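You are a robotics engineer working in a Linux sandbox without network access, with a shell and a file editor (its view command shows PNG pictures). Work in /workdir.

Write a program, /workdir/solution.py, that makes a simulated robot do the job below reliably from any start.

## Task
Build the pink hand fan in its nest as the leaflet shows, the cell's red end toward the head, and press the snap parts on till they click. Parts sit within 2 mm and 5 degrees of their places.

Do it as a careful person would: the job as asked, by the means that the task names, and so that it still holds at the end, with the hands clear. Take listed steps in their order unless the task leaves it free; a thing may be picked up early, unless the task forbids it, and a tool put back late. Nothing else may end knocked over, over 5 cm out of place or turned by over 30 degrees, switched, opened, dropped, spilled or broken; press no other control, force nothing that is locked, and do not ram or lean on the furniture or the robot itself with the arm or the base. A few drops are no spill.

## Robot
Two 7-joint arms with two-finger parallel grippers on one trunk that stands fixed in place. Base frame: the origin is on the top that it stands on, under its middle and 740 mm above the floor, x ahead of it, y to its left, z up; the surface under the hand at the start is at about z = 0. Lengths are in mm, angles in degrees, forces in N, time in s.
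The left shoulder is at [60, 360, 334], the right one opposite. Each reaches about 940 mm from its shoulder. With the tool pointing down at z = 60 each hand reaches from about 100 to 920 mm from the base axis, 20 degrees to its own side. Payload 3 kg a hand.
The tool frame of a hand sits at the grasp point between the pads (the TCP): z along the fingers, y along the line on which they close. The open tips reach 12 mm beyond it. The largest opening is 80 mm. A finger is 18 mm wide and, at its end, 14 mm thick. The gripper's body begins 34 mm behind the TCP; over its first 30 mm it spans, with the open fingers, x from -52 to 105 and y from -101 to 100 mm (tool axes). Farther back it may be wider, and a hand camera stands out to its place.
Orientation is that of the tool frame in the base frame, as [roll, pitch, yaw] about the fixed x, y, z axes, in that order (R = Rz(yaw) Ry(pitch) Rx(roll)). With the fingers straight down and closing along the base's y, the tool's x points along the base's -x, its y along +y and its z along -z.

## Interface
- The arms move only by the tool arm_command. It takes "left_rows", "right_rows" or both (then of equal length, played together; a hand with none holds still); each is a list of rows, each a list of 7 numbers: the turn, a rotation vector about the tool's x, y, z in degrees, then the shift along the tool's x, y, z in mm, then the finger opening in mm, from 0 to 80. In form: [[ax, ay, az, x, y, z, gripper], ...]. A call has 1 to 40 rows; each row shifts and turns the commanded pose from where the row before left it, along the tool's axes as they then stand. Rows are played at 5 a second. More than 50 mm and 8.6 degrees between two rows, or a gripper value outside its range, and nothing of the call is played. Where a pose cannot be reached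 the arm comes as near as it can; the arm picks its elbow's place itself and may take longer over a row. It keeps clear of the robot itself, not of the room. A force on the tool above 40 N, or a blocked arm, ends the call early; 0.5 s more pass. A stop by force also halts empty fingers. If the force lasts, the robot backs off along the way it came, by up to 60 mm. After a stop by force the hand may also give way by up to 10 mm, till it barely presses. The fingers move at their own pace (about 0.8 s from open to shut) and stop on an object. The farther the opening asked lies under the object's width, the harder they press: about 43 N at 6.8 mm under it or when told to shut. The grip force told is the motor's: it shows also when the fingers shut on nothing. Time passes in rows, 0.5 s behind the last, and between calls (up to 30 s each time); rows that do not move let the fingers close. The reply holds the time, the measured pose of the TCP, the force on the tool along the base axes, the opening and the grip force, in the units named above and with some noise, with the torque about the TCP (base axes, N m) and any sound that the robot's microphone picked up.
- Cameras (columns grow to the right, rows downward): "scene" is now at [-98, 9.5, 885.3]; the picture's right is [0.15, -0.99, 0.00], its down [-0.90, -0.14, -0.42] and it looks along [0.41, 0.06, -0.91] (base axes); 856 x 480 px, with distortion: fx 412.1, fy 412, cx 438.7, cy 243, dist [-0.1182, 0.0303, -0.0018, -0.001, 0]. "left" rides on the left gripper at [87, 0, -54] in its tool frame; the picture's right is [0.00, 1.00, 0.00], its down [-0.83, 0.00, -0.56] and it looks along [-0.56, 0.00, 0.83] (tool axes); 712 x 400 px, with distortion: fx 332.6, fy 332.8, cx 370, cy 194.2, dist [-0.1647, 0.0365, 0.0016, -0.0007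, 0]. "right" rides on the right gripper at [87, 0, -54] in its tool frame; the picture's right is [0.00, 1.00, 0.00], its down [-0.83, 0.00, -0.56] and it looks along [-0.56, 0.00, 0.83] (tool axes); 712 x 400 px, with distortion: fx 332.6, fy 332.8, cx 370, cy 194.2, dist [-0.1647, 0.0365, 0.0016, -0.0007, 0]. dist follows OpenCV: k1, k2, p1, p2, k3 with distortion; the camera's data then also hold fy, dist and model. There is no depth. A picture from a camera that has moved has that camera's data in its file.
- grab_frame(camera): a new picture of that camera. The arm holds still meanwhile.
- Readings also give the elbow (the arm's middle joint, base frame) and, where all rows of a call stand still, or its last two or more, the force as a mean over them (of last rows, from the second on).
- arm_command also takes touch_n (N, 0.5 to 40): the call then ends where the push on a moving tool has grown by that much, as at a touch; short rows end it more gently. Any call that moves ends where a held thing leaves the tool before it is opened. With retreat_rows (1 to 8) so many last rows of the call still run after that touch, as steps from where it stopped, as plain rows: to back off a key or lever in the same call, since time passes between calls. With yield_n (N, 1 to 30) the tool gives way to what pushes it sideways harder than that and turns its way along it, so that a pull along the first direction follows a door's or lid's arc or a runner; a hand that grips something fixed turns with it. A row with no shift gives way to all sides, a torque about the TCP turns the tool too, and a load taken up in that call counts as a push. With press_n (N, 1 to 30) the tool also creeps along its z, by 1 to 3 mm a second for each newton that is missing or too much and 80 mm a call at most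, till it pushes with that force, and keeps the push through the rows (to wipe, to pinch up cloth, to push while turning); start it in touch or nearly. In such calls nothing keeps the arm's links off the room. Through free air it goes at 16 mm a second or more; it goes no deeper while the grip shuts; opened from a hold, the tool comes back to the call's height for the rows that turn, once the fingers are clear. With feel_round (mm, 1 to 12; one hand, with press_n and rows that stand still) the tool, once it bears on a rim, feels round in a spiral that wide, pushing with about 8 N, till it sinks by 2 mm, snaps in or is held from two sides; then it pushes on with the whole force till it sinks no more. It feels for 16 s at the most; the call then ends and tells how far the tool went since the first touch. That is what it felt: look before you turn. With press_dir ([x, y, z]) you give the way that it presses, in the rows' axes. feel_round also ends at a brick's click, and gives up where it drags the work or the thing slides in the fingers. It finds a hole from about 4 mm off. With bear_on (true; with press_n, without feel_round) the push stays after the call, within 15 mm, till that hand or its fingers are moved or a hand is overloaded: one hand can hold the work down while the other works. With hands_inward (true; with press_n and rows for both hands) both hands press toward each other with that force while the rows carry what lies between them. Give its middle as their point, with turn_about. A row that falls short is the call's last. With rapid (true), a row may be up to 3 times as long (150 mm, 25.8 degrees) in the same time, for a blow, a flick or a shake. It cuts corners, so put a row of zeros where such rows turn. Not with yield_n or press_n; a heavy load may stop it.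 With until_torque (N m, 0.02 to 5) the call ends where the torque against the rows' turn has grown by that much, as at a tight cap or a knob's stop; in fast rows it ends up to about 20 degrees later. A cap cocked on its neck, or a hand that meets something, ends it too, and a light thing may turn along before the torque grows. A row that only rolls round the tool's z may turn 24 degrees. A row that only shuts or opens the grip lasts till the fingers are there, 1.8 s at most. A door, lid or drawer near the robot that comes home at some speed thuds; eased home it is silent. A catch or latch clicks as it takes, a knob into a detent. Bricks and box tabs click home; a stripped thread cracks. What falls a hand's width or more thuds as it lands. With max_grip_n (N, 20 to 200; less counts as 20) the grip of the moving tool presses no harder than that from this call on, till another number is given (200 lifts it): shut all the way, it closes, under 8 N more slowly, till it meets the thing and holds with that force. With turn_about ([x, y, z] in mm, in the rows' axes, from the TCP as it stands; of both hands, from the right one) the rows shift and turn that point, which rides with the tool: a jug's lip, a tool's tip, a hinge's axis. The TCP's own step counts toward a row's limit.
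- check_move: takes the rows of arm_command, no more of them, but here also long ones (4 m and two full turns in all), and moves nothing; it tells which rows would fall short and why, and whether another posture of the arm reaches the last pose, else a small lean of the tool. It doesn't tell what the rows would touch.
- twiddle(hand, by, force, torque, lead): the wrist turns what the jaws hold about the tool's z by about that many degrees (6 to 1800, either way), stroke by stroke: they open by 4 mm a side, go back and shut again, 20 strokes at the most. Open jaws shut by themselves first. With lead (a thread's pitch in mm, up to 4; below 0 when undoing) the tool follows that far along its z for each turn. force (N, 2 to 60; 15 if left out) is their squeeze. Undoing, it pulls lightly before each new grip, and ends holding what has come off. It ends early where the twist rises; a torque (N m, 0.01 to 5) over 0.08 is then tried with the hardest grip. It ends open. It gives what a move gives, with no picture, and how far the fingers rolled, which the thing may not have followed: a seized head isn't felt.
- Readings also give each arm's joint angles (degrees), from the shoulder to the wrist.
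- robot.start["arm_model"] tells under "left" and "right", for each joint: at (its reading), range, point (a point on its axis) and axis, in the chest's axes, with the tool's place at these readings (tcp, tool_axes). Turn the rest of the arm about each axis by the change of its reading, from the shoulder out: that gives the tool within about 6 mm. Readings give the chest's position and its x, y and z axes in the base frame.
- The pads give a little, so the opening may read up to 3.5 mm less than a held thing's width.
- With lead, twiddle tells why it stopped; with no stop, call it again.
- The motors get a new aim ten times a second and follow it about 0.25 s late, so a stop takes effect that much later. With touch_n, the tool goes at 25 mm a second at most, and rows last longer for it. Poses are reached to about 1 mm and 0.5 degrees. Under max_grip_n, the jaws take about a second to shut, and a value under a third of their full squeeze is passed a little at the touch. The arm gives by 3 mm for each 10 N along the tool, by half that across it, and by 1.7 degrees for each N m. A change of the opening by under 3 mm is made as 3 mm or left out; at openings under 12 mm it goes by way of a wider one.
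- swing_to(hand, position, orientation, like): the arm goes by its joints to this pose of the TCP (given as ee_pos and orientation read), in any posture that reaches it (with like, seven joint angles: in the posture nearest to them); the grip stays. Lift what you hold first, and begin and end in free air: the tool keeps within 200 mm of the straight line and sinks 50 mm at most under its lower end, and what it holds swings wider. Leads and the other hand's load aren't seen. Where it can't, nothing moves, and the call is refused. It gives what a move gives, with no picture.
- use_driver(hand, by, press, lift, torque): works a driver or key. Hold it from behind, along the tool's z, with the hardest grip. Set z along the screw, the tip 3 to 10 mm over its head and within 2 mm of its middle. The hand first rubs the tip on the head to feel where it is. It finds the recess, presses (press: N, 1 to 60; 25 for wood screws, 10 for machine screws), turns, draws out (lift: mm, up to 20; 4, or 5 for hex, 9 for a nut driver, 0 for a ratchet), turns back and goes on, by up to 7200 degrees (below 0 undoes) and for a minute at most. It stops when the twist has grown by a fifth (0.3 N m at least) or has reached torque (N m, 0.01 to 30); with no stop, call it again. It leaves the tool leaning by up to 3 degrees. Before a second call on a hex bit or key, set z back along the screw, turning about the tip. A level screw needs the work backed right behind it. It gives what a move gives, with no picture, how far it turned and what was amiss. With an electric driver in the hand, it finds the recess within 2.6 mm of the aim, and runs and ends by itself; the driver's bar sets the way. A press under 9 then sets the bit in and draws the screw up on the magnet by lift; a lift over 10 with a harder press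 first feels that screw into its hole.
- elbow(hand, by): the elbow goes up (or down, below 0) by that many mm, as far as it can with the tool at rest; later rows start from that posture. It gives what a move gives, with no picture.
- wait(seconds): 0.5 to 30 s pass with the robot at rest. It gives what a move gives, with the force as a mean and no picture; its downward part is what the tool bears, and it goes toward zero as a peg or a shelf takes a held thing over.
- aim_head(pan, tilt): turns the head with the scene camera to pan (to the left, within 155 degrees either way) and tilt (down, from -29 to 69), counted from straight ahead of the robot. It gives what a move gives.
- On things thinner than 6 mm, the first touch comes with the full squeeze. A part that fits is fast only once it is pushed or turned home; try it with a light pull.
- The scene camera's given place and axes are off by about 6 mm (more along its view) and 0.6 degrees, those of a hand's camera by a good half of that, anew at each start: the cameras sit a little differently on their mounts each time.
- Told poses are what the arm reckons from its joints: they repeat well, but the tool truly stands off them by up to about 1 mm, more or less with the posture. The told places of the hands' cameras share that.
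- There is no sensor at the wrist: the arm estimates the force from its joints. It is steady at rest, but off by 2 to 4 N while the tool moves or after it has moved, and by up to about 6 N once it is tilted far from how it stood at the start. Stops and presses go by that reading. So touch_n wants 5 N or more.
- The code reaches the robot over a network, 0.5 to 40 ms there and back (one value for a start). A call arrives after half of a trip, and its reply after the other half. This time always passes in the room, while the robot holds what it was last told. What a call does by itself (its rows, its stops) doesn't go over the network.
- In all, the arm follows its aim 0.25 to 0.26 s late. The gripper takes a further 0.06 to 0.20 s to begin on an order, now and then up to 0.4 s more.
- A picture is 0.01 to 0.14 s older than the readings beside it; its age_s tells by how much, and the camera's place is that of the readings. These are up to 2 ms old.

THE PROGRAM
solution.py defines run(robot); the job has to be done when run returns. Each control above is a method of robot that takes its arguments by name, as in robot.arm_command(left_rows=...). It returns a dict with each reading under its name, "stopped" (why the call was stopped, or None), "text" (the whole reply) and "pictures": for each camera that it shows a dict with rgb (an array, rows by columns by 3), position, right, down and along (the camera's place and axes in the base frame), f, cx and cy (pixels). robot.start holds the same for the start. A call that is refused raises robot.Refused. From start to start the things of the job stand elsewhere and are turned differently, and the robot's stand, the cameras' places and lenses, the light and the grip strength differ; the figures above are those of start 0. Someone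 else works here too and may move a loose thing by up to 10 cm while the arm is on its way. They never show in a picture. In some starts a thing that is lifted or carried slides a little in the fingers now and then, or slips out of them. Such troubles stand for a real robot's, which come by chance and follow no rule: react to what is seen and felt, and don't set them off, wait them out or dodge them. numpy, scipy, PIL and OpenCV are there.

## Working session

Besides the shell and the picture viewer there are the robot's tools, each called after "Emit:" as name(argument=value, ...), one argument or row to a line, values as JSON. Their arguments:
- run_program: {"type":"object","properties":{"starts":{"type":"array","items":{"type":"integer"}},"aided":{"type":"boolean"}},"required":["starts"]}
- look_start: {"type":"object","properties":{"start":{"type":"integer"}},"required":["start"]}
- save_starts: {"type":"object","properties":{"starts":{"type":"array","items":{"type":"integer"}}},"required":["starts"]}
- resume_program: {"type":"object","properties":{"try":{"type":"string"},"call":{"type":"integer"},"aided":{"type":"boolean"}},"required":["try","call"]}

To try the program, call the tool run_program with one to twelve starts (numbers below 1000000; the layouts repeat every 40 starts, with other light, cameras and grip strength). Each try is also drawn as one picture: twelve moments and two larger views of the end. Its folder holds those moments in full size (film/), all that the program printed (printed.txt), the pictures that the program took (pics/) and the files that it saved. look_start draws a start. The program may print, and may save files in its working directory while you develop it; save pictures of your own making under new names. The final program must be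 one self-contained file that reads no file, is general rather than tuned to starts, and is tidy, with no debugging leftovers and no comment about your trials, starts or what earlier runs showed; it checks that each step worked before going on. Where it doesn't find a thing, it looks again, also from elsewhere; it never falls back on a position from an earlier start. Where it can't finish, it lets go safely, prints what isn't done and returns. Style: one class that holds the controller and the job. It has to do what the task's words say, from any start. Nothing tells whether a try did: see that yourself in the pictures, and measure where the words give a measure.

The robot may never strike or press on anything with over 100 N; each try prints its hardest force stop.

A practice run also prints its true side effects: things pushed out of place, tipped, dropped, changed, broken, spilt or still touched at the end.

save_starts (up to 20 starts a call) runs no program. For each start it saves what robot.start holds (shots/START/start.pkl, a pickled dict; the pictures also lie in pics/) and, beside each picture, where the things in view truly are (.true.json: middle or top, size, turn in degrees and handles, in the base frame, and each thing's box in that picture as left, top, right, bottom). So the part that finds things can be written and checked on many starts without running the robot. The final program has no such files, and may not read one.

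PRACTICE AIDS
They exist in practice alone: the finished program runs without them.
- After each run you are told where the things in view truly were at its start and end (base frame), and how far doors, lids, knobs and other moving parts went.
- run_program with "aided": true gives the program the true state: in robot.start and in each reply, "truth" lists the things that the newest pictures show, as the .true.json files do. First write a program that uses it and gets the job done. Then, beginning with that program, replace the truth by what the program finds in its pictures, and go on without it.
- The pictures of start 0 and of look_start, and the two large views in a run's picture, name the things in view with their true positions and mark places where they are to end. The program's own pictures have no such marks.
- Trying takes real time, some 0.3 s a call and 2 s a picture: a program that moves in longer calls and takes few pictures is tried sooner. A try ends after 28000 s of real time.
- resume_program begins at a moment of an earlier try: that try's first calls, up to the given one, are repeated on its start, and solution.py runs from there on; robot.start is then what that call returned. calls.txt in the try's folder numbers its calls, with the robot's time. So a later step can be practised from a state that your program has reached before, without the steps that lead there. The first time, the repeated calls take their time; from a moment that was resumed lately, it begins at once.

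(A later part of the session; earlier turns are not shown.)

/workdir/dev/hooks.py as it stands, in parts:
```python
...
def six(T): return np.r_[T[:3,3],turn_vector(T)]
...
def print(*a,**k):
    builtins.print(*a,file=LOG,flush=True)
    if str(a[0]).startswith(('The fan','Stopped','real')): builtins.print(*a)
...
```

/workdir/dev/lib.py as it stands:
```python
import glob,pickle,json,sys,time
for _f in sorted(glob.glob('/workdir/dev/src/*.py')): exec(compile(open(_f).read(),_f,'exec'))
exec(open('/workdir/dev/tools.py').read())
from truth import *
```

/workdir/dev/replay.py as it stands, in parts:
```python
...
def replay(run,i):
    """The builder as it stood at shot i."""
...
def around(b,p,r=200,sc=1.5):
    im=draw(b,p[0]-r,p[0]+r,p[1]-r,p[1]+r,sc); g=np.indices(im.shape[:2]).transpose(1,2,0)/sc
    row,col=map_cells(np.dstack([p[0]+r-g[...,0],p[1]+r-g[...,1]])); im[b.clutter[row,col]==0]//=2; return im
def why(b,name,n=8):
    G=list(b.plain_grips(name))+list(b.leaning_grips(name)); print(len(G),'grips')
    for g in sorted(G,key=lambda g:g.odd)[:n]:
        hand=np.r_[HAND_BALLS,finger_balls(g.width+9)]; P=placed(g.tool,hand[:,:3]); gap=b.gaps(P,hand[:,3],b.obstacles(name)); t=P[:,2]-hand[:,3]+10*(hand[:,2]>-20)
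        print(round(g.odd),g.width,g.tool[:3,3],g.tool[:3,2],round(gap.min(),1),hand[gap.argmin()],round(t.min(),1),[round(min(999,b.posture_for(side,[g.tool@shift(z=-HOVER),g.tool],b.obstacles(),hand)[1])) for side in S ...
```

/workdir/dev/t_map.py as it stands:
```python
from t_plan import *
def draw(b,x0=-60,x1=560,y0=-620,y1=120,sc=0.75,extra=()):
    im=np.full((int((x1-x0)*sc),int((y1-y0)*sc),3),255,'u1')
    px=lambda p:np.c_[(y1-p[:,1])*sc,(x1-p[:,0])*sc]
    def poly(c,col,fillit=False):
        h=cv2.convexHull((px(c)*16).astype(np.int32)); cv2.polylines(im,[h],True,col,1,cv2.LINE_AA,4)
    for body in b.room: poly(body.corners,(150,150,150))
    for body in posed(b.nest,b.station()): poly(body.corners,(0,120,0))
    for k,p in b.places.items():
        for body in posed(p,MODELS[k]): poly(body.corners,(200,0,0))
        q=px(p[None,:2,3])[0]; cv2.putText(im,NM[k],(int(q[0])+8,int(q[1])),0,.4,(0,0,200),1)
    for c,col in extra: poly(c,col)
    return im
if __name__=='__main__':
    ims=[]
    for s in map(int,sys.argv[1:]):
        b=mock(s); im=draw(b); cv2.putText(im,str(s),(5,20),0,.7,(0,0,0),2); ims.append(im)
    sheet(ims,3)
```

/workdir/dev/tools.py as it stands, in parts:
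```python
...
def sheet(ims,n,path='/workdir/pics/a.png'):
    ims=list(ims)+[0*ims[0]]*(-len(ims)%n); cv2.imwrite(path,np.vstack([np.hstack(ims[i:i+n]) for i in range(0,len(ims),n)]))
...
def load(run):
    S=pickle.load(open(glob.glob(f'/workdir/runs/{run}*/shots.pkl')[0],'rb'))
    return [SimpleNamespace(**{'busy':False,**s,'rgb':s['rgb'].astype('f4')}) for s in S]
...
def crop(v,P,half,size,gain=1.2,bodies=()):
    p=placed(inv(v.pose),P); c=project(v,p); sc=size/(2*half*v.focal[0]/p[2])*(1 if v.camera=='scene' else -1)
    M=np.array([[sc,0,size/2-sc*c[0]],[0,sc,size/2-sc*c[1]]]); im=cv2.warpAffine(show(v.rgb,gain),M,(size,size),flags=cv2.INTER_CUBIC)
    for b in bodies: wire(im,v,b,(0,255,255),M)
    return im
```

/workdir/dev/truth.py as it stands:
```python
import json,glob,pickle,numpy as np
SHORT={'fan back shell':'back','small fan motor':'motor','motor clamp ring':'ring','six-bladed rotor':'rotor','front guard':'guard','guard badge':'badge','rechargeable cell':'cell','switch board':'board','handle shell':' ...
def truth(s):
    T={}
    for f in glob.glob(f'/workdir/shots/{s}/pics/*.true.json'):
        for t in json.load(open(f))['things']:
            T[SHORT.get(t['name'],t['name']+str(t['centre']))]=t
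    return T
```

```bash
cd /workdir/dev; cp -r src ../keep/src_026; ./sm 026 8; ./tl 026 134 "^survey" 70 130
```

```text
## 026_start126
 slide False [0. 0. 0.] [0.16 0.21 0.21 0.21] ('TRUE', [-0.1, -0.5, 14.0], 0, -12)
 insert False ([364.0, -70.0, 87.0], [80.0, 94.0], 98.0, 0)
  STOP 204 arm_command stopped in row 1 : the force on the tool passed its limit at 47 N 
  route right [ 315. -470.  194.] None 0 1.1
 search -> True
  REFUSED swing_to right [ 538. -383.  284.]
  REFUSED swing_to right [ 485. -532.  162.]
  REFUSED swing_to left [  96. -210.   59.]
## 026_start127
  REFUSED swing_to right [ 442. -237.   69.]
  REFUSED swing_to right [ 467. -328.   72.]
  REFUSED swing_to right [415. -70. 111.]
  REFUSED swing_to right [ 442. -231.   82.]
 unsure handle shell True
  HEARD snap 440
## 026_start134
 unsure switch board False
 search -> True
 unsure clamp ring False
 search -> False
Stopped: the clamp ring was not found or can't be reached. Not fitted: clamp ring, rotor, front guard, badge, 
## 026_start137
  STOP 207 arm_command stopped in row 1 : the force on the tool passed its limit at 40 N 
  REFUSED swing_to left [  55. -208.   59.]
  REFUSED swing_to left [  60. -206.   59.]
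  REFUSED swing_to left [  55. -207.   61.]
  REFUSED swing_to left [  66. -205.   59.]
  REFUSED swing_to left [  74. -206.   60.]
  REFUSED swing_to left [  66. -205.   59.]
  REFUSED swing_to left [254.  79.  86.]
## 026_start140
 grip push button None 0.5
Stopped: the push button was not found or can't be reached. Not fitted: push button.
## 026_start145
## 026_start150
 search -> True
 take False 134 39.2 0.0
  HEARD snap 204
## 026_start153
  STOP 126 arm_command stopped in row 10 : the force on the tool passed its limit at 40 N 
 take False 248 50.9 0.1
  REFUSED swing_to right [346. -71.  89.]
  REFUSED swing_to right [ 488. -315.  108.]
## 026_start155
 unsure front guard True
  HEARD snap 386
## 026_start157
  FEEL None
 unsure switch board True
  HEARD snap 443
## 026_start158
  REFUSED swing_to left [347. 360. 670.]
## 026_start159
 slide False [0. 0. 0.] [0.13 0.21 0.23 0.22] ('TRUE', [0.8, -0.2, 14.1], 0, -13)
 slide False [0. 0. 0.] [0.13 0.22 0.24 0.22] ('TRUE', [0.8, -0.2, 14.1], 0, -13)
 slide False [0. 0. 0.] [0.13 0.22 0.23 0.22] ('TRUE', [0.8, -0.2, 14.1], 0, -13)
 insert False ([363.0, -21.0, 86.0], [79.0, 93.0], -143.0, 0)
  REFUSED swing_to left [  18. -195.   63.]
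  REFUSED swing_to left [  22. -185.   61.]
  STOP 289 arm_command stopped in row 4 : the arm was blocked (arm near the robot's body)
 take False 292 51.3 0.0
survey 37 shell(428,150) guard(448,414) rotor(538,-280) badge(304,-352) shell(176,218) rest(292,-148) motor(164,-224) button(130,-
 handy? cell [304. -90.] 80 ('right', 94, np.True_)
--- move aside cell {'only_if_askew': True}
 grip cell ('left', 88, 'aside', 33, -100, 0, '', '', [62, 22, -1, 134, 1, 23, -39]) 0.1
 fit cell [303.69 -92.13   2.85] 79 tilt 5 0.98 108
 grip cell ('left', 46, 'aside', 33, -101, 5, '', '', [60, 21, 1, 137, 10, 18, -49]) 0.1
 take True 49 16.7 28.8
 handy? cell [ 187. -146.] 45 ('left', 91, np.True_)
 lower -0.2 [[0.6, -0.3, -0.3], [0.4, -0.0, -0.5], [0.7, -0.4, 7.8]] [-2.8  1.   3.1] 55
 aside cell True [ 188.17 -145.84   45.01]
--- move aside switch board {'only_if_askew': True}
 grip switch board ('left', 9, 'aside', 27, -113, 0, '', '', [57, 33, 0, 114, 0, 32, -57]) 0.1
 fit switch board [ 399.11 -145.89   -0.  ] -30 tilt 0 0.23 20
 fit switch board [ 377.24 -140.15   -4.87] -149 tilt 11 0.27 22
 unsure switch board False
 search switch board
survey 64 shell(428,150) guard(448,414) rotor(538,-280) badge(304,-352) shell(176,218) rest(292,-148) motor(164,-224) button(130,-
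 search -> True
 grip switch board ('right', 42, 'aside', 27, 67, 0, '', '', [31, 11, 1, 156, -1, 13, -33]) 0.1
 fit switch board [ 388.83 -142.92    9.8 ] -130 tilt 0 0.91 62
 grip switch board ('right', 6, 'aside', 27, 50, 0, '', '', [31, 9, 2, 156, -2, 15, -15]) 0.1
 take True 75 10.9 29.2
 handy? switch board [ 387. -145.] -135 ('right', 50, np.True_)
 lower 8.5 [[-0.5, 0.4, 0.2], [0.4, 0.4, -0.5], [0.4, 0.2, 16.5]] [ 1.1 -0.7  0.6] 81
 aside switch board True [ 387.91 -145.17 -134.89]
===== back shell 83 142.7
 grip back shell ('right', 50, 'direct', 49.3, 0, 0, '', '', [60, 32, 0, 117, 0, 31, 59]) 0.2
 fit back shell [432.23 149.84   0.03] 0 tilt 0 0.75 112
 grip back shell ('right', 13, 'direct', 49.3, 0, 0, '', '', [58, 32, 0, 117, -1, 31, 59]) 0.1
 gripped [ 0.11  0.09 -0.21 -0.1 ] ('TRUE', [-6.2, 0.8, 3.7], 0, 0)
 take True 96 33.3 29.2
 slide True [-0.  0. -0.] [0.76 0.76 0.76 0.76] ('TRUE', [-6.3, 0.0, 3.1], 0, 0)
 fan [-0.02 -0.08  0.09 -0.01] [0. 0. 0.]
 lower 0.0 [[0.3, 0.4, 0.4], [0.3, 0.1, 0.4], [0.1, 0.4, 3.0]] [-0.5  1.   2.3] 104
 press False 0.0/4 0.0/6 -0.1/6 -0.1/12 -0.2/16 -0.3/17 -0.3/4 [-0.02  0.04]
 insert True ([353.0, 30.0, 20.0], [10.0, 30.0], -90.0, 0)
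===== motor 113 176.1
 grip motor ('left', 483, 'aside', 39, -88, 12, '', '', [76, 29, 4, 128, 0, 12, -9]) 4.5
 fit motor [ 164.3  -224.57    0.  ] 0 tilt 0 0.96 150
 grip motor ('left', 441, 'aside', 39, -88, 12, '', '', [76, 29, 4, 128, 0, 12, -9]) 2.8
 take True 127 22.8 29.1
 handy? motor [ 238. -221.] -90 ('left', 27, np.True_)
 lower -0.2 [[0.4, -0.3, 0.1], [-0.8, 0.5, -0.8], [-0.7, 0.1, 7.8]] [0.2 0.3 2.3] 133
 aside motor True [ 236.88 -220.45  -89.88]
 grip motor ('left', 28, 'direct', 39, -90, 0, '', '', [73, 33, 0, 114, 0, 33, -17]) 0.7
 fit motor [ 236.77 -220.06   -0.  ] 0 tilt 0 0.96 149
 grip motor ('left', 25, 'direct', 39, -100, 0, '', '', [73, 33, 0, 114, 0, 33, -27]) 0.7
 gripped [ 0.15  0.05 -0.32 -0.  ] ('TRUE', [0.1, -0.1, 6.0], 1, -6)
 take True 148 22.6 28.6
 slide True [ 0. -0. -0.] [0.56 0.56 0.56 0.56] ('TRUE', [-0.2, 0.5, 6.2], 1, -6)
 fan [ 0.32 -0.14  0.27 -0.03] [-0.14  0.26 -0.05]
 lower -0.4 [[0.3, -0.4, 0.4], [0.6, -0.5, 0.3], [0.7, -0.2, 2.6]] [-1.4  1.5  1.7] 156
 press False -0.4/4 -0.4/7 -0.5/9 -0.5/12 -0.6/18 -0.6/2 [ 0.85 -0.47]
 insert True ([414.0, 30.0, 25.0], [13.0, 38.0], 84.0, 0)
===== clamp ring 164 248.5
 search clamp ring
survey 166 guard(446,412) rotor(536,-278) badge(304,-352) shell(174,218) rest(290,-148) button(130,-92) cell(188,-144) board(394,-
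 search -> True
 grip clamp ring ('right', 522, 'aside', 49, 38, 22, '', '', [-15, 27, 0, 125, -25, 45, -33]) 1.4
 fit clamp ring [ 506.27 -604.44    9.54] 0 tilt 18 0.1 12
 fit clamp ring [ 517.58 -606.39    4.35] 0 tilt 5 0.13 16
 unsure clamp ring False
 search clamp ring
survey 188 guard(446,412) rotor(538,-280) badge(304,-352) shell(174,218) rest(290,-148) button(130,-92) cell(188,-144) board(394,-
  swing left [ 201. -120.  194.] [ 82.   4.  -9. 136.   1.  40.  73.] [-11.   0.  11.  -0.  -1.   0.   1.] None
survey 234 guard(446,412) rotor(538,-280) badge(304,-350) shell(174,218) rest(290,-148) button(130,-92) cell(188,-144) board(396,-
 search -> False
Stopped: the clamp ring was not found or can't be reached. Not fitted: clamp ring, rotor, front guard, badge, cell, switch board, 
real 435 cpu 76
```

```bash
cd /workdir/dev; grep -E "=====| fan | lower| press| insert|slide" ../runs/026_start158/log.txt | cut -c1-190 | tail -32; grep calib ../runs/026_start158/log.txt
```

```text
 slide True [0. 0. 0.] [0.55 0.55 0.55 0.55] ('TRUE', [0.0, 0.3, 9.4], 0, -79)
 fan [-0.13  0.06  0.25  0.02] [ 0.47 -1.08 -0.54]
 lower 1.6 [[0.3, 0.1, 0.1], [0.3, 0.3, -0.6], [-0.5, 0.3, 4.6]] [ 0.2 -1.  -0.2] 227
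 press True 1.5/2 1.4/5 1.3/7 1.1/13 1.1/15 1.0/18 0.1/18 0.3/2 [-0.52  0.14]
 insert True ([414.0, 29.0, 53.0], [48.0, 58.0], -170.0, 0)
===== cell 237 322.9
 slide True [ 0.  0. -0.] [0.62 0.63 0.63 0.63] ('TRUE', [0.1, -0.1, 9.1], 93, 0)
 fan [ 0.14 -0.12  0.06  0.04] [ 0.65 -0.36 -0.05]
 lower 6.8 [[-0.7, 0.5, -0.6], [-0.5, 0.4, 0.3], [-0.2, 0.7, 9.8]] [ 1.2 -1.  -0.6] 259
 press True 6.3/2 6.3/5 5.3/6 5.3/7 5.1/10 2.7/5 0.5/1 0.4/2 [0.09 1.05]
 insert True ([287.0, 30.0, 24.0], [14.0, 33.0], 90.0, 93)
===== switch board 269 358.0
 lower -0.2 [[0.8, -0.5, 0.3], [0.2, -0.3, -0.2], [0.1, -0.4, 7.8]] [-0.8 -0.3 -0.1] 289
 slide True [0. 0. 0.] [0.83 0.83 0.84 0.84] ('TRUE', [3.7, 0.1, 4.5], 0, 0)
 fan [-0.15 -0.05  0.32 -0.09] [-0.03 -0.22 -0.19]
 lower -0.3 [[0.0, 0.0, 0.6], [0.3, -0.4, -0.3], [0.7, -0.2, 2.7]] [-1.1  0.5  4.4] 312
 press False -0.3/10 -0.4/12 -0.4/15 -0.4/17 -0.4/4 [ 0.65 -0.06]
 insert True ([341.0, 30.0, 34.0], [24.0, 44.0], -90.0, 0)
===== handle shell 319 430.8
 slide True [0. 0. 0.] [0.69 0.69 0.69 0.69] ('TRUE', [-0.1, 0.5, 7.1], 0, 0)
 fan [ 0.11 -0.04  0.19  0.03] [ 0.27  0.11 -0.03]
 lower 0.3 [[-0.9, -0.5, -0.2], [-0.2, -0.1, 0.0], [0.1, 0.3, 3.3]] [ 1.1 -1.   0.4] 342
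 press True 0.2/3 0.2/6 0.1/9 0.0/11 -0.1/16 -0.1/18 -0.4/22 -1.0/20 -0.9/4 [0.1 0.3]
 insert True ([305.0, 30.0, 29.0], [20.0, 38.0], -90.0, 0)
===== push button 353 473.0
 lower -0.1 [[-0.2, 0.3, 0.2], [0.2, -0.0, -0.3], [-0.0, -0.1, 7.9]] [-0.3 -1.2  0. ] 375
 slide True [-0. -0. -0.] [0.56 0.56 0.56 0.56] ('TRUE', [-0.3, -0.3, 9.2], 0, -15)
 fan [-0.27 -0.    0.03 -0.02] [0.33 0.45 0.01]
 lower 1.1 [[0.1, -0.0, 0.7], [0.3, 0.2, -0.1], [0.6, 0.6, 4.1]] [ 0.2 -0.5 -0.6] 398
 press True 1.0/1 0.9/4 0.8/6 0.6/11 -0.3/12 -0.2/2 [0.85 0.39]
 insert True ([346.0, 31.0, 43.0], [38.0, 47.0], 75.0, 2)
The fan is built.
calib left [ 90.38   1.35 -60.91 -26.86 -27.05  86.73] [412.94  30.14  -0.02] [0.97 1.   1.14] 31.5
calib right [ 85.27   1.36 -53.01 -26.98 -26.85  87.17] [413.23  30.    -0.06] [0.98 1.   1.12] 58.3
```

```bash
cd /workdir/runs/026_start158; ls . film; tail -30 calls.txt | cut -c1-220; cd /workdir/dev; cat > t.py <<'E'
from lib import *
S=load('026_start158')
for i,v in enumerate(S):
    if len(v.built)>=6: print(i,v.tag,[(k[:8],v.truth[k]['centre']) for k in ('back shell','switch board','handle shell','push button','badge') if k in v.truth])
E
python t.py
```

```text
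.:
calls.txt
film
film.png
log.txt
pics
printed.txt
shots.pkl
solution.py

film:
00_0s.png
01_23s.png
02_54s.png
03_86s.png
04_116s.png
05_144s.png
06_180s.png
07_223s.png
08_276s.png
09_365s.png
10_450s.png
11_545s.png
404 514.0 s wait
405 514.0 s grab_frame
406 515.3 s arm_command
407 515.3 s check_move
408 516.6 s arm_command
409 518.3 s arm_command
410 519.4 s arm_command
411 520.6 s arm_command
412 521.6 s wait
413 521.6 s grab_frame
414 523.0 s arm_command
415 524.1 s arm_command
416 526.4 s swing_to
417 527.4 s wait
418 527.4 s grab_frame
419 528.1 s check_move
420 528.8 s arm_command
421 530.1 s arm_command
422 531.2 s arm_command
423 532.4 s arm_command
424 535.0 s arm_command
425 535.8 s arm_command
426 536.5 s arm_command
427 537.2 s arm_command
428 537.9 s arm_command
429 538.6 s arm_command
430 539.4 s arm_command
431 540.3 s arm_command
432 541.8 s arm_command
433 544.8 s swing_to
31 hover cell [('back she', [354.0, 30.0, 20.0]), ('switch b', [264.0, -143.0, 10.0]), ('handle s', [281.0, 334.0, 9.0]), ('push but', [476.0, -184.0, 5.0]), ('badge', [414.0, 29.0, 53.0])]
32 gripped cell [('back she', [354.0, 30.0, 20.0]), ('switch b', [264.0, -143.0, 10.0]), ('handle s', [281.0, 334.0, 9.0]), ('push but', [476.0, -184.0, 5.0]), ('badge', [414.0, 29.0, 53.0])]
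33 over cell [('back she', [354.0, 30.0, 20.0]), ('switch b', [264.0, -143.0, 10.0]), ('handle s', [281.0, 334.0, 9.0]), ('push but', [476.0, -184.0, 5.0]), ('badge', [414.0, 29.0, 53.0])]
34 hover switch board [('back she', [353.0, 30.0, 20.0]), ('switch b', [264.0, -143.0, 10.0]), ('handle s', [281.0, 334.0, 9.0]), ('push but', [476.0, -184.0, 5.0]), ('badge', [413.0, 30.0, 53.0])]
35 hover switch board [('back she', [353.0, 30.0, 20.0]), ('switch b', [234.0, -170.0, 10.0]), ('handle s', [281.0, 334.0, 9.0]), ('push but', [476.0, -184.0, 5.0]), ('badge', [413.0, 30.0, 53.0])]
36 gripped switch board [('back she', [353.0, 30.0, 20.0]), ('switch b', [234.0, -170.0, 10.0]), ('handle s', [281.0, 334.0, 9.0]), ('push but', [476.0, -184.0, 5.0]), ('badge', [413.0, 30.0, 53.0])]
37 over switch board [('back she', [353.0, 30.0, 20.0]), ('switch b', [342.0, 30.0, 84.0]), ('handle s', [281.0, 334.0, 9.0]), ('push but', [476.0, -184.0, 5.0]), ('badge', [413.0, 30.0, 53.0])]
38 hover handle shell [('back she', [353.0, 30.0, 20.0]), ('switch b', [341.0, 30.0, 34.0]), ('handle s', [281.0, 334.0, 9.0]), ('push but', [476.0, -184.0, 5.0]), ('badge', [413.0, 30.0, 53.0])]
39 gripped handle shell [('back she', [353.0, 30.0, 20.0]), ('switch b', [341.0, 30.0, 34.0]), ('handle s', [281.0, 334.0, 10.0]), ('push but', [476.0, -184.0, 5.0]), ('badge', [413.0, 30.0, 53.0])]
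40 over handle shell [('back she', [353.0, 30.0, 20.0]), ('switch b', [341.0, 30.0, 34.0]), ('handle s', [305.0, 31.0, 80.0]), ('push but', [476.0, -184.0, 5.0]), ('badge', [413.0, 30.0, 53.0])]
41 hover push button [('back she', [353.0, 30.0, 20.0]), ('switch b', [343.0, 31.0, 34.0]), ('handle s', [305.0, 30.0, 29.0]), ('push but', [476.0, -184.0, 5.0]), ('badge', [413.0, 30.0, 53.0])]
42 hover push button [('back she', [353.0, 30.0, 20.0]), ('switch b', [343.0, 31.0, 34.0]), ('handle s', [305.0, 30.0, 29.0]), ('push but', [476.0, -184.0, 5.0]), ('badge', [413.0, 30.0, 53.0])]
43 hover push button [('back she', [353.0, 30.0, 20.0]), ('switch b', [343.0, 31.0, 34.0]), ('handle s', [305.0, 30.0, 29.0]), ('push but', [438.0, -145.0, 5.0]), ('badge', [413.0, 30.0, 53.0])]
44 gripped push button [('back she', [353.0, 30.0, 20.0]), ('switch b', [343.0, 31.0, 34.0]), ('handle s', [305.0, 30.0, 29.0]), ('push but', [438.0, -145.0, 5.0]), ('badge', [413.0, 30.0, 53.0])]
45 over push button [('back she', [353.0, 30.0, 20.0]), ('switch b', [343.0, 31.0, 34.0]), ('handle s', [305.0, 30.0, 29.0]), ('push but', [346.0, 30.0, 92.0]), ('badge', [413.0, 30.0, 53.0])]
```

```bash
cd /workdir/dev; cat > t.py <<'E'
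from lib import *
import re
for d in sorted(glob.glob('/workdir/runs/02[2-6]*/log.txt')):
    r=d.split('/')[-2]; L=open(d).read()
    if '===== push' not in L: continue
    S=load(r); o=[]
    for tag in ('over handle shell','over push button'):
        V=[v for v in S if v.tag==tag]
        if V: T=V[-1].truth; o.append([(np.array(T[k]['centre'])-T['back shell']['centre'])[:2].astype(int).tolist() for k in ('switch board','handle shell')][:1+(tag[5]=='p')]+[T['switch board']['yaw']])
    h=L.split('===== handle')[1].split('=====')[0]; p=re.findall(r' press (\w+) (.*) \[(.*)\]',h)[-1]; q=p[1].split()
    print(r[9:],o,q[0],q[-3],q[-2],p[2])
E
python t.py
```

```text
40 [[[-12, 0], -90.0], [[-12, 0], [-49, 0], -90.0]] 1.2/3 1.0/12 -0.3/17  0.21 -0.24
42 [[[-12, -1], -90.0], [[-13, 0], [-49, 0], -90.0]] 1.2/2 0.9/17 -0.1/19 -0.11 -0.45
43 [[[-12, 1], -87.0], [[-12, 1], [-49, 0], -87.0]] 1.3/2 0.8/20 -0.3/21 0.26 0.67
44 [[[-12, 0], -90.0], [[-13, 0], [-49, 0], -91.0]] 1.2/3 0.8/21 -0.0/23 0.74 0.26
45 [[[-12, 0], -91.0], [[-12, 0], [-49, 0], -91.0]] 1.0/4 0.7/15 -0.2/18 -0.48  0.19
48 [[[-11, 0], -90.0], [[-12, 0], [-49, 0], -90.0]] 1.4/4 1.1/18 -0.2/17 -0.36  0.24
49 [[[-12, 0], -90.0], [[-12, -1], [-49, 0], -90.0]] 1.0/4 0.7/16 -0.3/18 -0.23 -0.12
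51 [[[-11, 0], -90.0], [[-12, 0], [-48, 0], -91.0]] 1.1/2 0.8/16 0.1/16 0.19 0.92
52 [[[-12, 0], -89.0], [[-13, 0], [-49, 0], -89.0]] 1.0/4 0.7/16 -0.2/18 -0.2   0.18
53 [[[-12, -1], -91.0], [[-13, -1], [-49, 0], -91.0]] 0.9/4 0.6/20 -0.3/21 -0.26 -0.25
55 [[[-12, 0], -90.0], [[-12, -1], [-48, 0], -93.0]] 1.0/4 0.7/16 -0.3/18 0.31 0.38
56 [[[-12, 0], -90.0], [[-12, 1], [-49, 0], -90.0]] 1.2/6 0.9/19 -0.2/19 -0.01  0.56
58 [[[-12, 0], -90.0], [[-12, -1], [-49, 0], -90.0]] 1.3/2 1.1/18 -0.0/20 -0.35 -0.02
59 [[[-13, 0], -91.0], [[-12, 0], [-49, 0], -91.0]] 0.9/5 0.7/21 -0.3/22 -0.01 -0.25
62 [[[-12, 1], -90.0], [[-12, 0], [-49, 0], -90.0]] 1.5/1 1.1/13 -0.0/14 -0.02  0.9 
63 [[[-12, 0], -90.0], [[-12, 1], [-48, 0], -90.0]] 1.2/5 0.9/16 0.0/18  0.43 -0.29
64 [[[-12, 0], -90.0], [[-12, 0], [-49, 0], -89.0]] 1.0/4 0.8/18 -0.1/16 -0.27 -0.37
66 [[[-12, 0], -90.0], [[-13, 0], [-49, 0], -90.0]] 1.2/3 0.9/17 -0.2/20 0.1  0.01
69 [[[-12, 0], -90.0], [[-12, -1], [-49, 0], -90.0]] 1.5/3 1.0/21 0.2/22 -0.11  0.51
72 [[[-12, 0], -91.0], [[-13, 0], [-49, 0], -91.0]] 1.3/1 0.8/18 0.1/20 -0.51 -0.28
101 [[[-11, 0], -90.0], [[-12, 0], [-49, 0], -90.0]] 1.0/5 0.8/14 -0.4/18 0.14 0.12
107 [[[-12, 0], -90.0], [[-12, 0], [-48, 0], -90.0]] 1.0/0 0.8/8 -0.2/13  0.03 -0.07
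108 [[[-12, 0], -90.0], [[-12, 0], [-49, 0], -91.0]] 1.0/3 0.8/21 -0.3/22 0.1  0.59
111 [[[-12, -1], -90.0], [[-13, -1], [-49, 0], -90.0]] 1.1/4 0.9/14 -0.0/14 -0.15  0.41
114 [[[-12, 0], -90.0], [[-11, 0], [-49, 0], -89.0]] 1.2/5 0.8/25 -0.1/24 -0.85  0.2 
116 [[[-12, 0], -90.0], [[-13, 0], [-49, 0], -91.0]] 1.1/2 0.7/18 -0.1/20 -0.74  0.52
81 [[[-11, 0], -90.0], [[-12, 0], [-49, 0], -90.0]] 1.0/4 0.8/12 -0.1/20  0.13 -0.25
86 [[[-12, 0], -91.0]] 0.1/6 -0.1/17 -1.0/8  0.43 -0.07
90 [[[-11, 0], -90.0], [[-12, 1], [-49, 0], -90.0]] 1.3/3 0.7/21 -0.0/23 -0.05  0.22
126 [[[-12, 1], -90.0], [[-13, 1], [-49, 1], -90.0]] 1.2/2 1.0/8 0.3/9 -0.24 -0.19
127 [[[-12, 0], -91.0], [[-12, 0], [-49, 0], -91.0]] 1.1/3 0.8/16 -0.2/16 -0.43 -0.26
137 [[[-12, 0], -90.0], [[-13, 0], [-49, 0], -90.0]] 1.0/6 0.8/12 -0.3/16 -0.4   0.19
140 [[[-12, -1], -90.0]] 1.1/5 0.8/24 -0.1/26  0.43 -0.36
145 [[[-13, 0], -90.0], [[-13, 1], [-49, 0], -89.0]] 1.2/4 0.7/23 -0.2/26 -0.32 -0.05
150 [[[-13, 0], -90.0], [[-12, 1], [-49, 0], -89.0]] 1.3/2 1.0/13 -0.1/15 -0.23 -0.37
153 [[[-12, -1], -90.0], [[-13, 0], [-49, 0], -90.0]] 1.3/4 1.0/14 0.1/16 0.01 0.2 
155 [[[-12, 0], -90.0], [[-13, -1], [-49, 0], -92.0]] 0.8/4 0.5/19 -0.3/20  0.43 -0.06
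157 [[[-12, 0], -90.0], [[-12, 0], [-49, 0], -90.0]] 1.0/3 0.8/13 0.0/15 -0.06 -0.25
158 [[[-12, 0], -90.0], [[-10, 1], [-48, 0], -90.0]] 0.2/3 -0.4/22 -1.0/20 0.1 0.3
159 [[[-12, 0], -90.0], [[-12, 0], [-49, 0], -90.0]] 1.1/0 0.9/10 -0.1/11 -0.14 -0.37
```

```bash
cd /workdir/runs; grep -B7 -A6 "STOP" 026_start126/log.txt 026_start137/log.txt 026_start153/log.txt 026_start159/log.txt -h | cut -c1-175; grep -B8 -A4 FEEL 026_start157/log.txt | cut -c1-175
```

```text
 insert False ([364.0, -70.0, 87.0], [80.0, 94.0], 98.0, 0)
 handy? rotor [338.  55.] -180 ('right', 18, np.True_)
 lower 0.6 [[0.1, 0.5, 0.1], [-0.1, 0.2, 0.2], [-0.2, 0.2, 8.6]] [1.1 1.1 2.9] 193
 aside rotor True [ 337.95   55.48 -179.98]
 grip rotor ('right', 12, 'direct', 40, 20, 0, '', '', [55, 21, 1, 137, -1, 23, 37]) 0.7
 fit rotor [338.22  55.79   0.  ] 7 tilt 0 0.76 152
 grip rotor ('right', 11, 'direct', 40, 27, 0, '', '', [56, 21, 0, 137, 0, 23, 29]) 0.7
  STOP 204 arm_command stopped in row 1 (right hand): the force on the tool passed its limit at 47 N (the readings are from after the stop); the commanded pose is now the meas
 gripped [ 0.05 -0.03 -0.13 -0.51] ('TRUE', [1.0, -0.4, 13.3], 0, -19)
 take True 208 24.5 35.7
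 slide True [-0.  0. -0.] [0.65 0.66 0.65 0.66] ('TRUE', [0.4, -0.7, 13.0], 0, -19)
 fan [-0.05 -0.17  0.25 -0.04] [ 0.54 -0.71 -0.04]
 lower 1.0 [[0.4, 0.1, 0.1], [0.4, -0.2, -0.0], [0.5, -0.1, 4.0]] [ 1.3 -0.9  0.8] 216
 press True 0.9/4 0.7/6 0.5/10 0.5/12 0.4/17 0.3/20 0.2/22 -0.6/24 -0.5/4 [ 0.29 -0.12]
--
 grip push button ('left', 550, 'aside', 30, -94, 28, '', '', [82, 32, -1, 135, -22, -16, 11]) 1.0
  REFUSED swing_to left [  91. -209.   59.] [58, 26, 22, 137, -16, -6, -10] [82, 32, -1, 135, -22, -16, 11] it found no way there; nothing
  REFUSED swing_to left [  91. -209.   59.] [69, 29, 13, 137, -12, -11, -6] [82, 32, -1, 135, -22, -16, 11] it found no way there; nothing
  REFUSED swing_to left [  96. -210.   68.] [69, 29, 13, 137, -12, -11, -6] [76, 31, 6, 136, -17, -14, 2] it found no way there; nothing
  REFUSED swing_to left [  91. -209.   59.] [61, 28, 16, 133, -14, -3, -9] [82, 32, -1, 135, -22, -16, 11] it found no way there; nothing
  REFUSED swing_to left [  91. -209.   59.] [71, 30, 10, 135, -12, -10, -5] [82, 32, -1, 135, -22, -16, 11] it found no way there; nothing
  swing left [ 107. -212.   64.] [ 77.  31.   4. 135. -17. -13.   3.] [-4. -1.  4. -0.  6.  2. -7.] stopped (left hand): the arm was blocked (arm near the robot's body); the c
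  STOP 421 swing_to stopped (left hand): the arm was blocked (arm near the robot's body); the commanded pose is now the measured one
 grip push button ('left', 553, 'aside', 30, -104, 22, '', '', [68, 31, 16, 134, 0, -4, -23]) 0.9
 fit push button [  88.71 -237.42    0.  ] 0 tilt 0 1.0 48
 grip push button ('left', 537, 'aside', 30, -103, 22, '', '', [69, 31, 16, 134, -1, -4, -21]) 0.9
 grip push button ('left', 567, 'aside', 30, -113, 28, '', '', [52, 36, 30, 135, 0, -9, -39]) 0.9
 take True 434 13.8 35.6
 handy? push button [263.  55.] 135 ('left', 65, np.True_)
--
 fit rotor [ 321.98 -208.36   -0.  ] 39 tilt 0 0.78 155
 grip rotor ('left', 24, 'direct', 40, -21, 0, '', '', [64, 35, 1, 110, -1, 35, 45]) 0.7
 gripped [ 0.    0.06 -0.05  0.04] ('TRUE', [0.1, -0.7, 13.2], 0, 61)
 take True 193 24.4 33.1
 slide True [ 0.  0. -0.] [0.77 0.77 0.77 0.77] ('TRUE', [0.1, -0.9, 13.4], 0, 61)
 fan [ 0.01 -0.02  0.37 -0.01] [ 0.61 -0.09  0.05]
 lower 0.9 [[0.1, -0.1, -0.2], [0.1, -0.0, -0.4], [0.4, -0.4, 3.9]] [ 0.  -2.   0.6] 201
  STOP 207 arm_command stopped in row 1 (left hand): the force on the tool passed its limit at 40 N (the readings are from after the stop); the commanded pose is now the measu
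 press True 0.8/3 0.8/3 0.7/8 0.6/14 0.5/19 -0.3/-0 -0.3/-1 [ 0.5  -0.01]
 insert True ([364.0, 80.0, 37.0], [30.0, 44.0], -29.0, 0)
===== front guard 210 302.0
 grip front guard ('left', 14, 'direct', 43, 60, 0, '', '', [-6, 11, -2, 150, 1, 19, 51]) 0.8
 fit front guard [485.82 422.47   0.04] 0 tilt 0 0.93 280
 grip front guard ('left', 14, 'direct', 43, 60, 0, '', '', [-6, 10, -2, 150, 1, 19, 51]) 0.5
--
 grip motor ('right', 15, 'direct', 39, 20, 0, '', '', [63, 17, -1, 144, 1, 19, 41]) 0.9
 fit motor [278.52  45.39   0.  ] 0 tilt 0 0.96 152
 grip motor ('right', 7, 'direct', 39, 20, 0, '', '', [63, 17, -1, 144, 1, 19, 41]) 0.9
 gripped [ 0.12 -0.01 -0.2   0.  ] ('TRUE', [0.7, 0.5, 5.9], 0, -16)
 take True 118 22.7 38.1
 slide True [-0.  0. -0.] [0.72 0.72 0.72 0.72] ('TRUE', [0.7, 0.3, 6.1], 0, -16)
 fan [ 0.19  0.25  0.2  -0.02] [-0.69 -0.43 -0.13]
  STOP 126 arm_command stopped in row 10 (right hand): the force on the tool passed its limit at 40 N (the readings are from after the stop); the commanded pose is now the mea
 lower -0.7 [[0.5, -0.1, -0.2], [0.3, -0.2, -0.3], [-0.3, -0.8, 2.3]] [ 0.8  0.8 -0.2] 126
 press False -0.8/3 -0.8/6 -0.8/8 -0.8/12 -0.8/15 -0.8/18 -0.8/5 [0.62 0.14]
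 insert True ([413.0, -70.0, 25.0], [13.0, 38.0], -106.0, 0)
===== clamp ring 135 201.9
 grip clamp ring ('right', 12, 'direct', 49, -20, 0, '', '', [20, 8, 0, 162, 0, 10, 41]) 0.9
 fit clamp ring [ 395.64 -232.19    0.  ] 0 tilt 0 0.8 96
--
  REFUSED swing_to left [  18. -195.   63.] [48, -6, 31, 137, -27, 51, 16] [52, 35, 36, 129, -50, 17, 15] it found no way there; nothing
  REFUSED swing_to left [  18. -195.   63.] [51, 15, 33, 133, -39, 34, 16] [52, 35, 36, 129, -50, 17, 15] it found no way there; nothing
  REFUSED swing_to left [  18. -195.   63.] [53, 24, 33, 131, -43, 26, 14] [52, 35, 36, 129, -50, 17, 15] it found no way there; nothing
 grip badge ('left', 535, 'aside', 51, -113, 22, '', '', [65, 31, 18, 134, -52, -4, 19]) 2.7
  REFUSED swing_to left [  22. -185.   61.] [53, 24, 33, 131, -43, 25, 14] [65, 31, 18, 134, -52, -4, 19] it found no way there; nothing
 fit badge [  13.01 -206.7    -0.  ] 0 tilt 0 1.0 74
 grip badge ('left', 523, 'aside', 51, -113, 22, '', '', [66, 31, 18, 134, -52, -4, 19]) 2.0
  STOP 289 arm_command stopped in row 4 (left hand): the arm was blocked (arm near the robot's body); the commanded pose is now the measured one
 take False 292 51.3 0.0
 grip badge ('left', 530, 'aside', 51, -113, 28, '', '', [79, 31, 3, 137, -47, -18, 17]) 2.5
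 fit badge [  13.04 -206.6    -0.  ] 0 tilt 0 0.97 72
 grip badge ('left', 522, 'aside', 51, -113, 28, '', '', [79, 31, 3, 137, -47, -18, 17]) 1.8
 take True 303 34.3 35.9
 handy? badge [288. 105.] 135 ('left', 78, np.True_)
 fan [-0.28 -0.01  0.14 -0.  ] [0. 0. 0.]
 lower 4.2 [[0.1, -0.1, -0.5], [-0.1, 0.1, -0.2], [0.2, 0.8, 7.2]] [-1.  -0.6  1.2] 73
 slide True [ 0.  0. -0.] [0.42 0.44 0.49 0.5 ] ('TRUE', [-5.7, -0.3, 4.5], 2, 0)
 fan [-0.16  0.1  -0.05 -0.03] [0. 0. 0.]
 lower 3.5 [[-0.1, 0.2, -0.2], [-0.2, -0.4, 0.1], [-0.3, -0.2, 6.5]] [ 0.9 -0.3  0. ] 82
 slide True [ 0.  0. -0.] [0.44 0.45 0.49 0.5 ] ('TRUE', [-5.7, -0.2, 4.4], 3, 0)
 fan [-0.05  0.01  0.02 -0.05] [0. 0. 0.]
 lower 3.5 [[0.2, -0.1, -0.7], [0.2, 0.1, -0.1], [0.7, 0.4, 6.5]] [ 0.9 -1.6  2.6] 91
  FEEL None
 press False 0.1/10 0.0/10 -0.1/10 -0.2/15 -0.3/23 -0.3/0 [-0.52  0.02]
 insert True ([352.0, 30.0, 20.0], [10.0, 30.0], -90.0, 0)
===== motor 100 180.7
 grip motor ('right', 17, 'direct', 39, -20, 0, '', '', [33, 9, -1, 159, 1, 12, 51]) 0.9
```

```bash
cd /workdir/runs; for f in 02[2-6]_start*/log.txt 018*/log.txt; do awk -v f=$(dirname $f) '/^=====|^---/{p=$0} /left the tool/{ if(!(p in seen)){seen[p]=1; print f, p, "|", $2,$3} }' $f; done | cut -c1-120; ls -d 02[2-6]_start* 018* | wc -l
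```

```text
022_start44 ===== handle shell 368 501.0 | 385 arm_command
022_start51 --- move aside cell {} | right [388.
022_start51 ===== cell 270 352.1 | 282 arm_command
022_start53 --- move aside cell {} | right [388.
024_start69 ===== back shell 99 168.2 | right [346.
018_start25 ===== motor 105 174.0 | 141 arm_command
018_start32 ===== back shell 89 138.3 | 129 arm_command
018_start35 ===== handle shell 325 440.3 | right [305.
018_start37 ===== back shell 58 113.7 | 97 arm_command
60
```

```bash
cd /workdir/runs; grep -l "left the tool" */log.txt | wc -l; for s in 022_start44 022_start51 022_start53 024_start69 018_start35; do echo "## $s"; grep -m1 -B1 -A7 "left the tool" $s/log.txt | cut -c1-150; done
```

```text
12
## 022_start44
 grip handle shell ('right', 562, 'aside', 49, -139, 16, '', [61, 27, 29, 132, 7, 25, -139]) 6.0
  STOP 385 arm_command stopped in row 4 (right hand): the held thing left the tool; the commanded pose is now the measured one
 take False 387 0.0 26.4
 grip handle shell ('right', 544, 'aside', 49, -139, 12, '', [55, 32, 34, 128, -60, 30, -83]) 5.4
  route right [ 48. 183.  65.] None 0 0.1
 grip handle shell ('right', 549, 'aside', 49, -139, 12, '', [55, 30, 34, 128, -57, 29, -85]) 5.1
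  route right [ 48. 183.  74.] None 0 0.1
 grip handle shell ('right', 552, 'aside', 49, -139, 16, '', [72, 25, 12, 135, -50, 7, -91]) 5.5
  route right [ 55. 175.  70.] None 0 0.2
## 022_start51
 handy? cell [388. -95.] -135 ('right', 47, np.True_)
  swing right [388. -96.  75.] [ 38.  12.   1. 153.   1.  13.  83.] [  3.   0.   0.  -2.  -1.   3. -14.] stopped (right hand): the held thing left the
  STOP 53 swing_to stopped (right hand): the held thing left the tool; the commanded pose is now the measured one
 aside cell False [ 377.59  -69.58 -116.44]
 grip cell ('right', 15, 'aside', 33, 64, 0, '', [42, 14, 0, 150, 0, 16, -21]) 0.1
 fit cell [409.5  -64.95   4.65] -113 tilt 8 0.98 90
 grip cell ('right', 21, 'aside', 33, 67, 8, '', [24, 15, 14, 151, 2, 7, -31]) 0.1
 fit cell [409.58 -64.86   4.92] -113 tilt 8 0.98 108
 grip cell ('right', 13, 'aside', 33, 67, 8, '', [23, 15, 15, 151, 1, 7, -31]) 0.1
## 022_start53
 handy? cell [388. -96.] 45 ('right', 31, np.True_)
  swing right [388. -95.  69.] [ 37.  13.   1. 152.  -1.  15.  -5.] [  7.   0.   1.  -2.   1.   1. -19.] stopped (right hand): the held thing left the
  STOP 57 swing_to stopped (right hand): the held thing left the tool; the commanded pose is now the measured one
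 aside cell False [355.05 -41.99  71.32]
 grip cell ('right', 29, 'aside', 33, 71, 0, '', [45, 13, 1, 153, -1, 14, -25]) 1.8
 fit cell [352.73 -32.66   8.94] 79 tilt 1 1.0 108
 grip cell ('right', 34, 'aside', 33, 79, 1, '', [44, 13, 4, 149, 0, 17, -31]) 0.1
 fit cell [352.74 -33.76   9.16] 79 tilt 2 0.93 100
 grip cell ('right', 30, 'aside', 33, 79, 2, '', [45, 13, 3, 150, 0, 16, -31]) 0.1
## 024_start69
 take True 112 33.3 37.0
  swing right [346.  30.  73.] [ 54.  18.  -1. 140.   1.  21.  53.] [-0.  1.  2. -2. -1.  0.  3.] stopped (right hand): the held thing left the tool; 
  STOP 113 swing_to stopped (right hand): the held thing left the tool; the commanded pose is now the measured one
 insert False ([312.0, 89.0, 24.0], [0.0, 48.0], -81.0, 16)
 grip back shell None 0.6
 fit back shell [371.15  95.35  14.12] 9 tilt 13 0.96 160
 grip back shell ('right', 456, 'aside', 49.3, 9, 13, '', [62, 25, 1, 125, -12, 41, 65]) 0.1
 fit back shell [370.29  95.86  14.05] 9 tilt 13 0.97 138
 grip back shell ('right', 412, 'aside', 49.3, 9, 13, '', [62, 25, 2, 125, -13, 41, 65]) 0.1
## 018_start35
 take True 340 33.4 35.8
  swing right [305.  29.  86.] [  60.   14.   -2.  145.    1.   22. -123.] [10.  6.  4. -8. -4.  2. 52.] stopped (right hand): the held thing left the
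  STOP 341 swing_to stopped (right hand): the held thing left the tool; the commanded pose is now the measured one
 insert False ([187.0, 115.0, 14.0], [0.0, 28.0], -127.0, 5)
 grip handle shell ('right', 54, 'direct', 49, -34, 0, '', [72, 21, 0, 137, 0, 22, 107]) 0.2
 fit handle shell [189.32 107.74   7.37] 143 tilt 18 0.77 63
 grip handle shell ('right', 420, 'aside', 49, -37, 18, '', [79, 27, -6, 122, 6, 50, 107]) 0.1
 fit handle shell [188.19 114.21   5.68] 143 tilt 7 0.64 58
 grip handle shell ('right', 454, 'aside', 49, 143, 7, '', [79, 19, -3, 140, -18, 18, -51]) 0.1
```

```bash
cd /workdir/dev; ./tl 026 140 "===== push" 40 170; cat > t.py <<'E'
from replay import *
b,S=replay('026_start140',-1)
print({k:six(p).round(1).tolist() for k,p in b.places.items()})
why(b,'push button',10)
v=[x for x in S if x.tag=='hover push button'][-1]
sheet([cv2.resize(around(b,b.places['push button'][:3,3],200,1.5),(600,600)),crop(v,b.places['push button'][:3,3],120,600)],2)
E
python t.py
```

```text
===== push button 425 596.5
 grip push button None 0.5
 fit push button [ 151.93 -296.48   -0.  ] 0 tilt 0 0.8 37
 grip push button None 0.5
 fit push button [ 151.65 -296.51   -0.  ] 0 tilt 0 0.93 43
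 grip push button None 0.5
 fit push button [ 151.62 -296.62   -0.  ] 0 tilt 0 1.0 46
 grip push button None 0.5
Stopped: the push button was not found or can't be reached. Not fitted: push button.
real 689 cpu 91
{'cell rest': [238.6, -185.1, 0.0, -0.0, 0.0, -0.0], 'push button': [151.7, -296.5, -0.0, 0.0, 0.0, -0.0]}
1 grips
217 15 [ 159.99 -290.74   14.89] [-0.45 -0.31 -0.84] -5.4 [107. -12. -68.   2.] 4.3 [108, 337]
```

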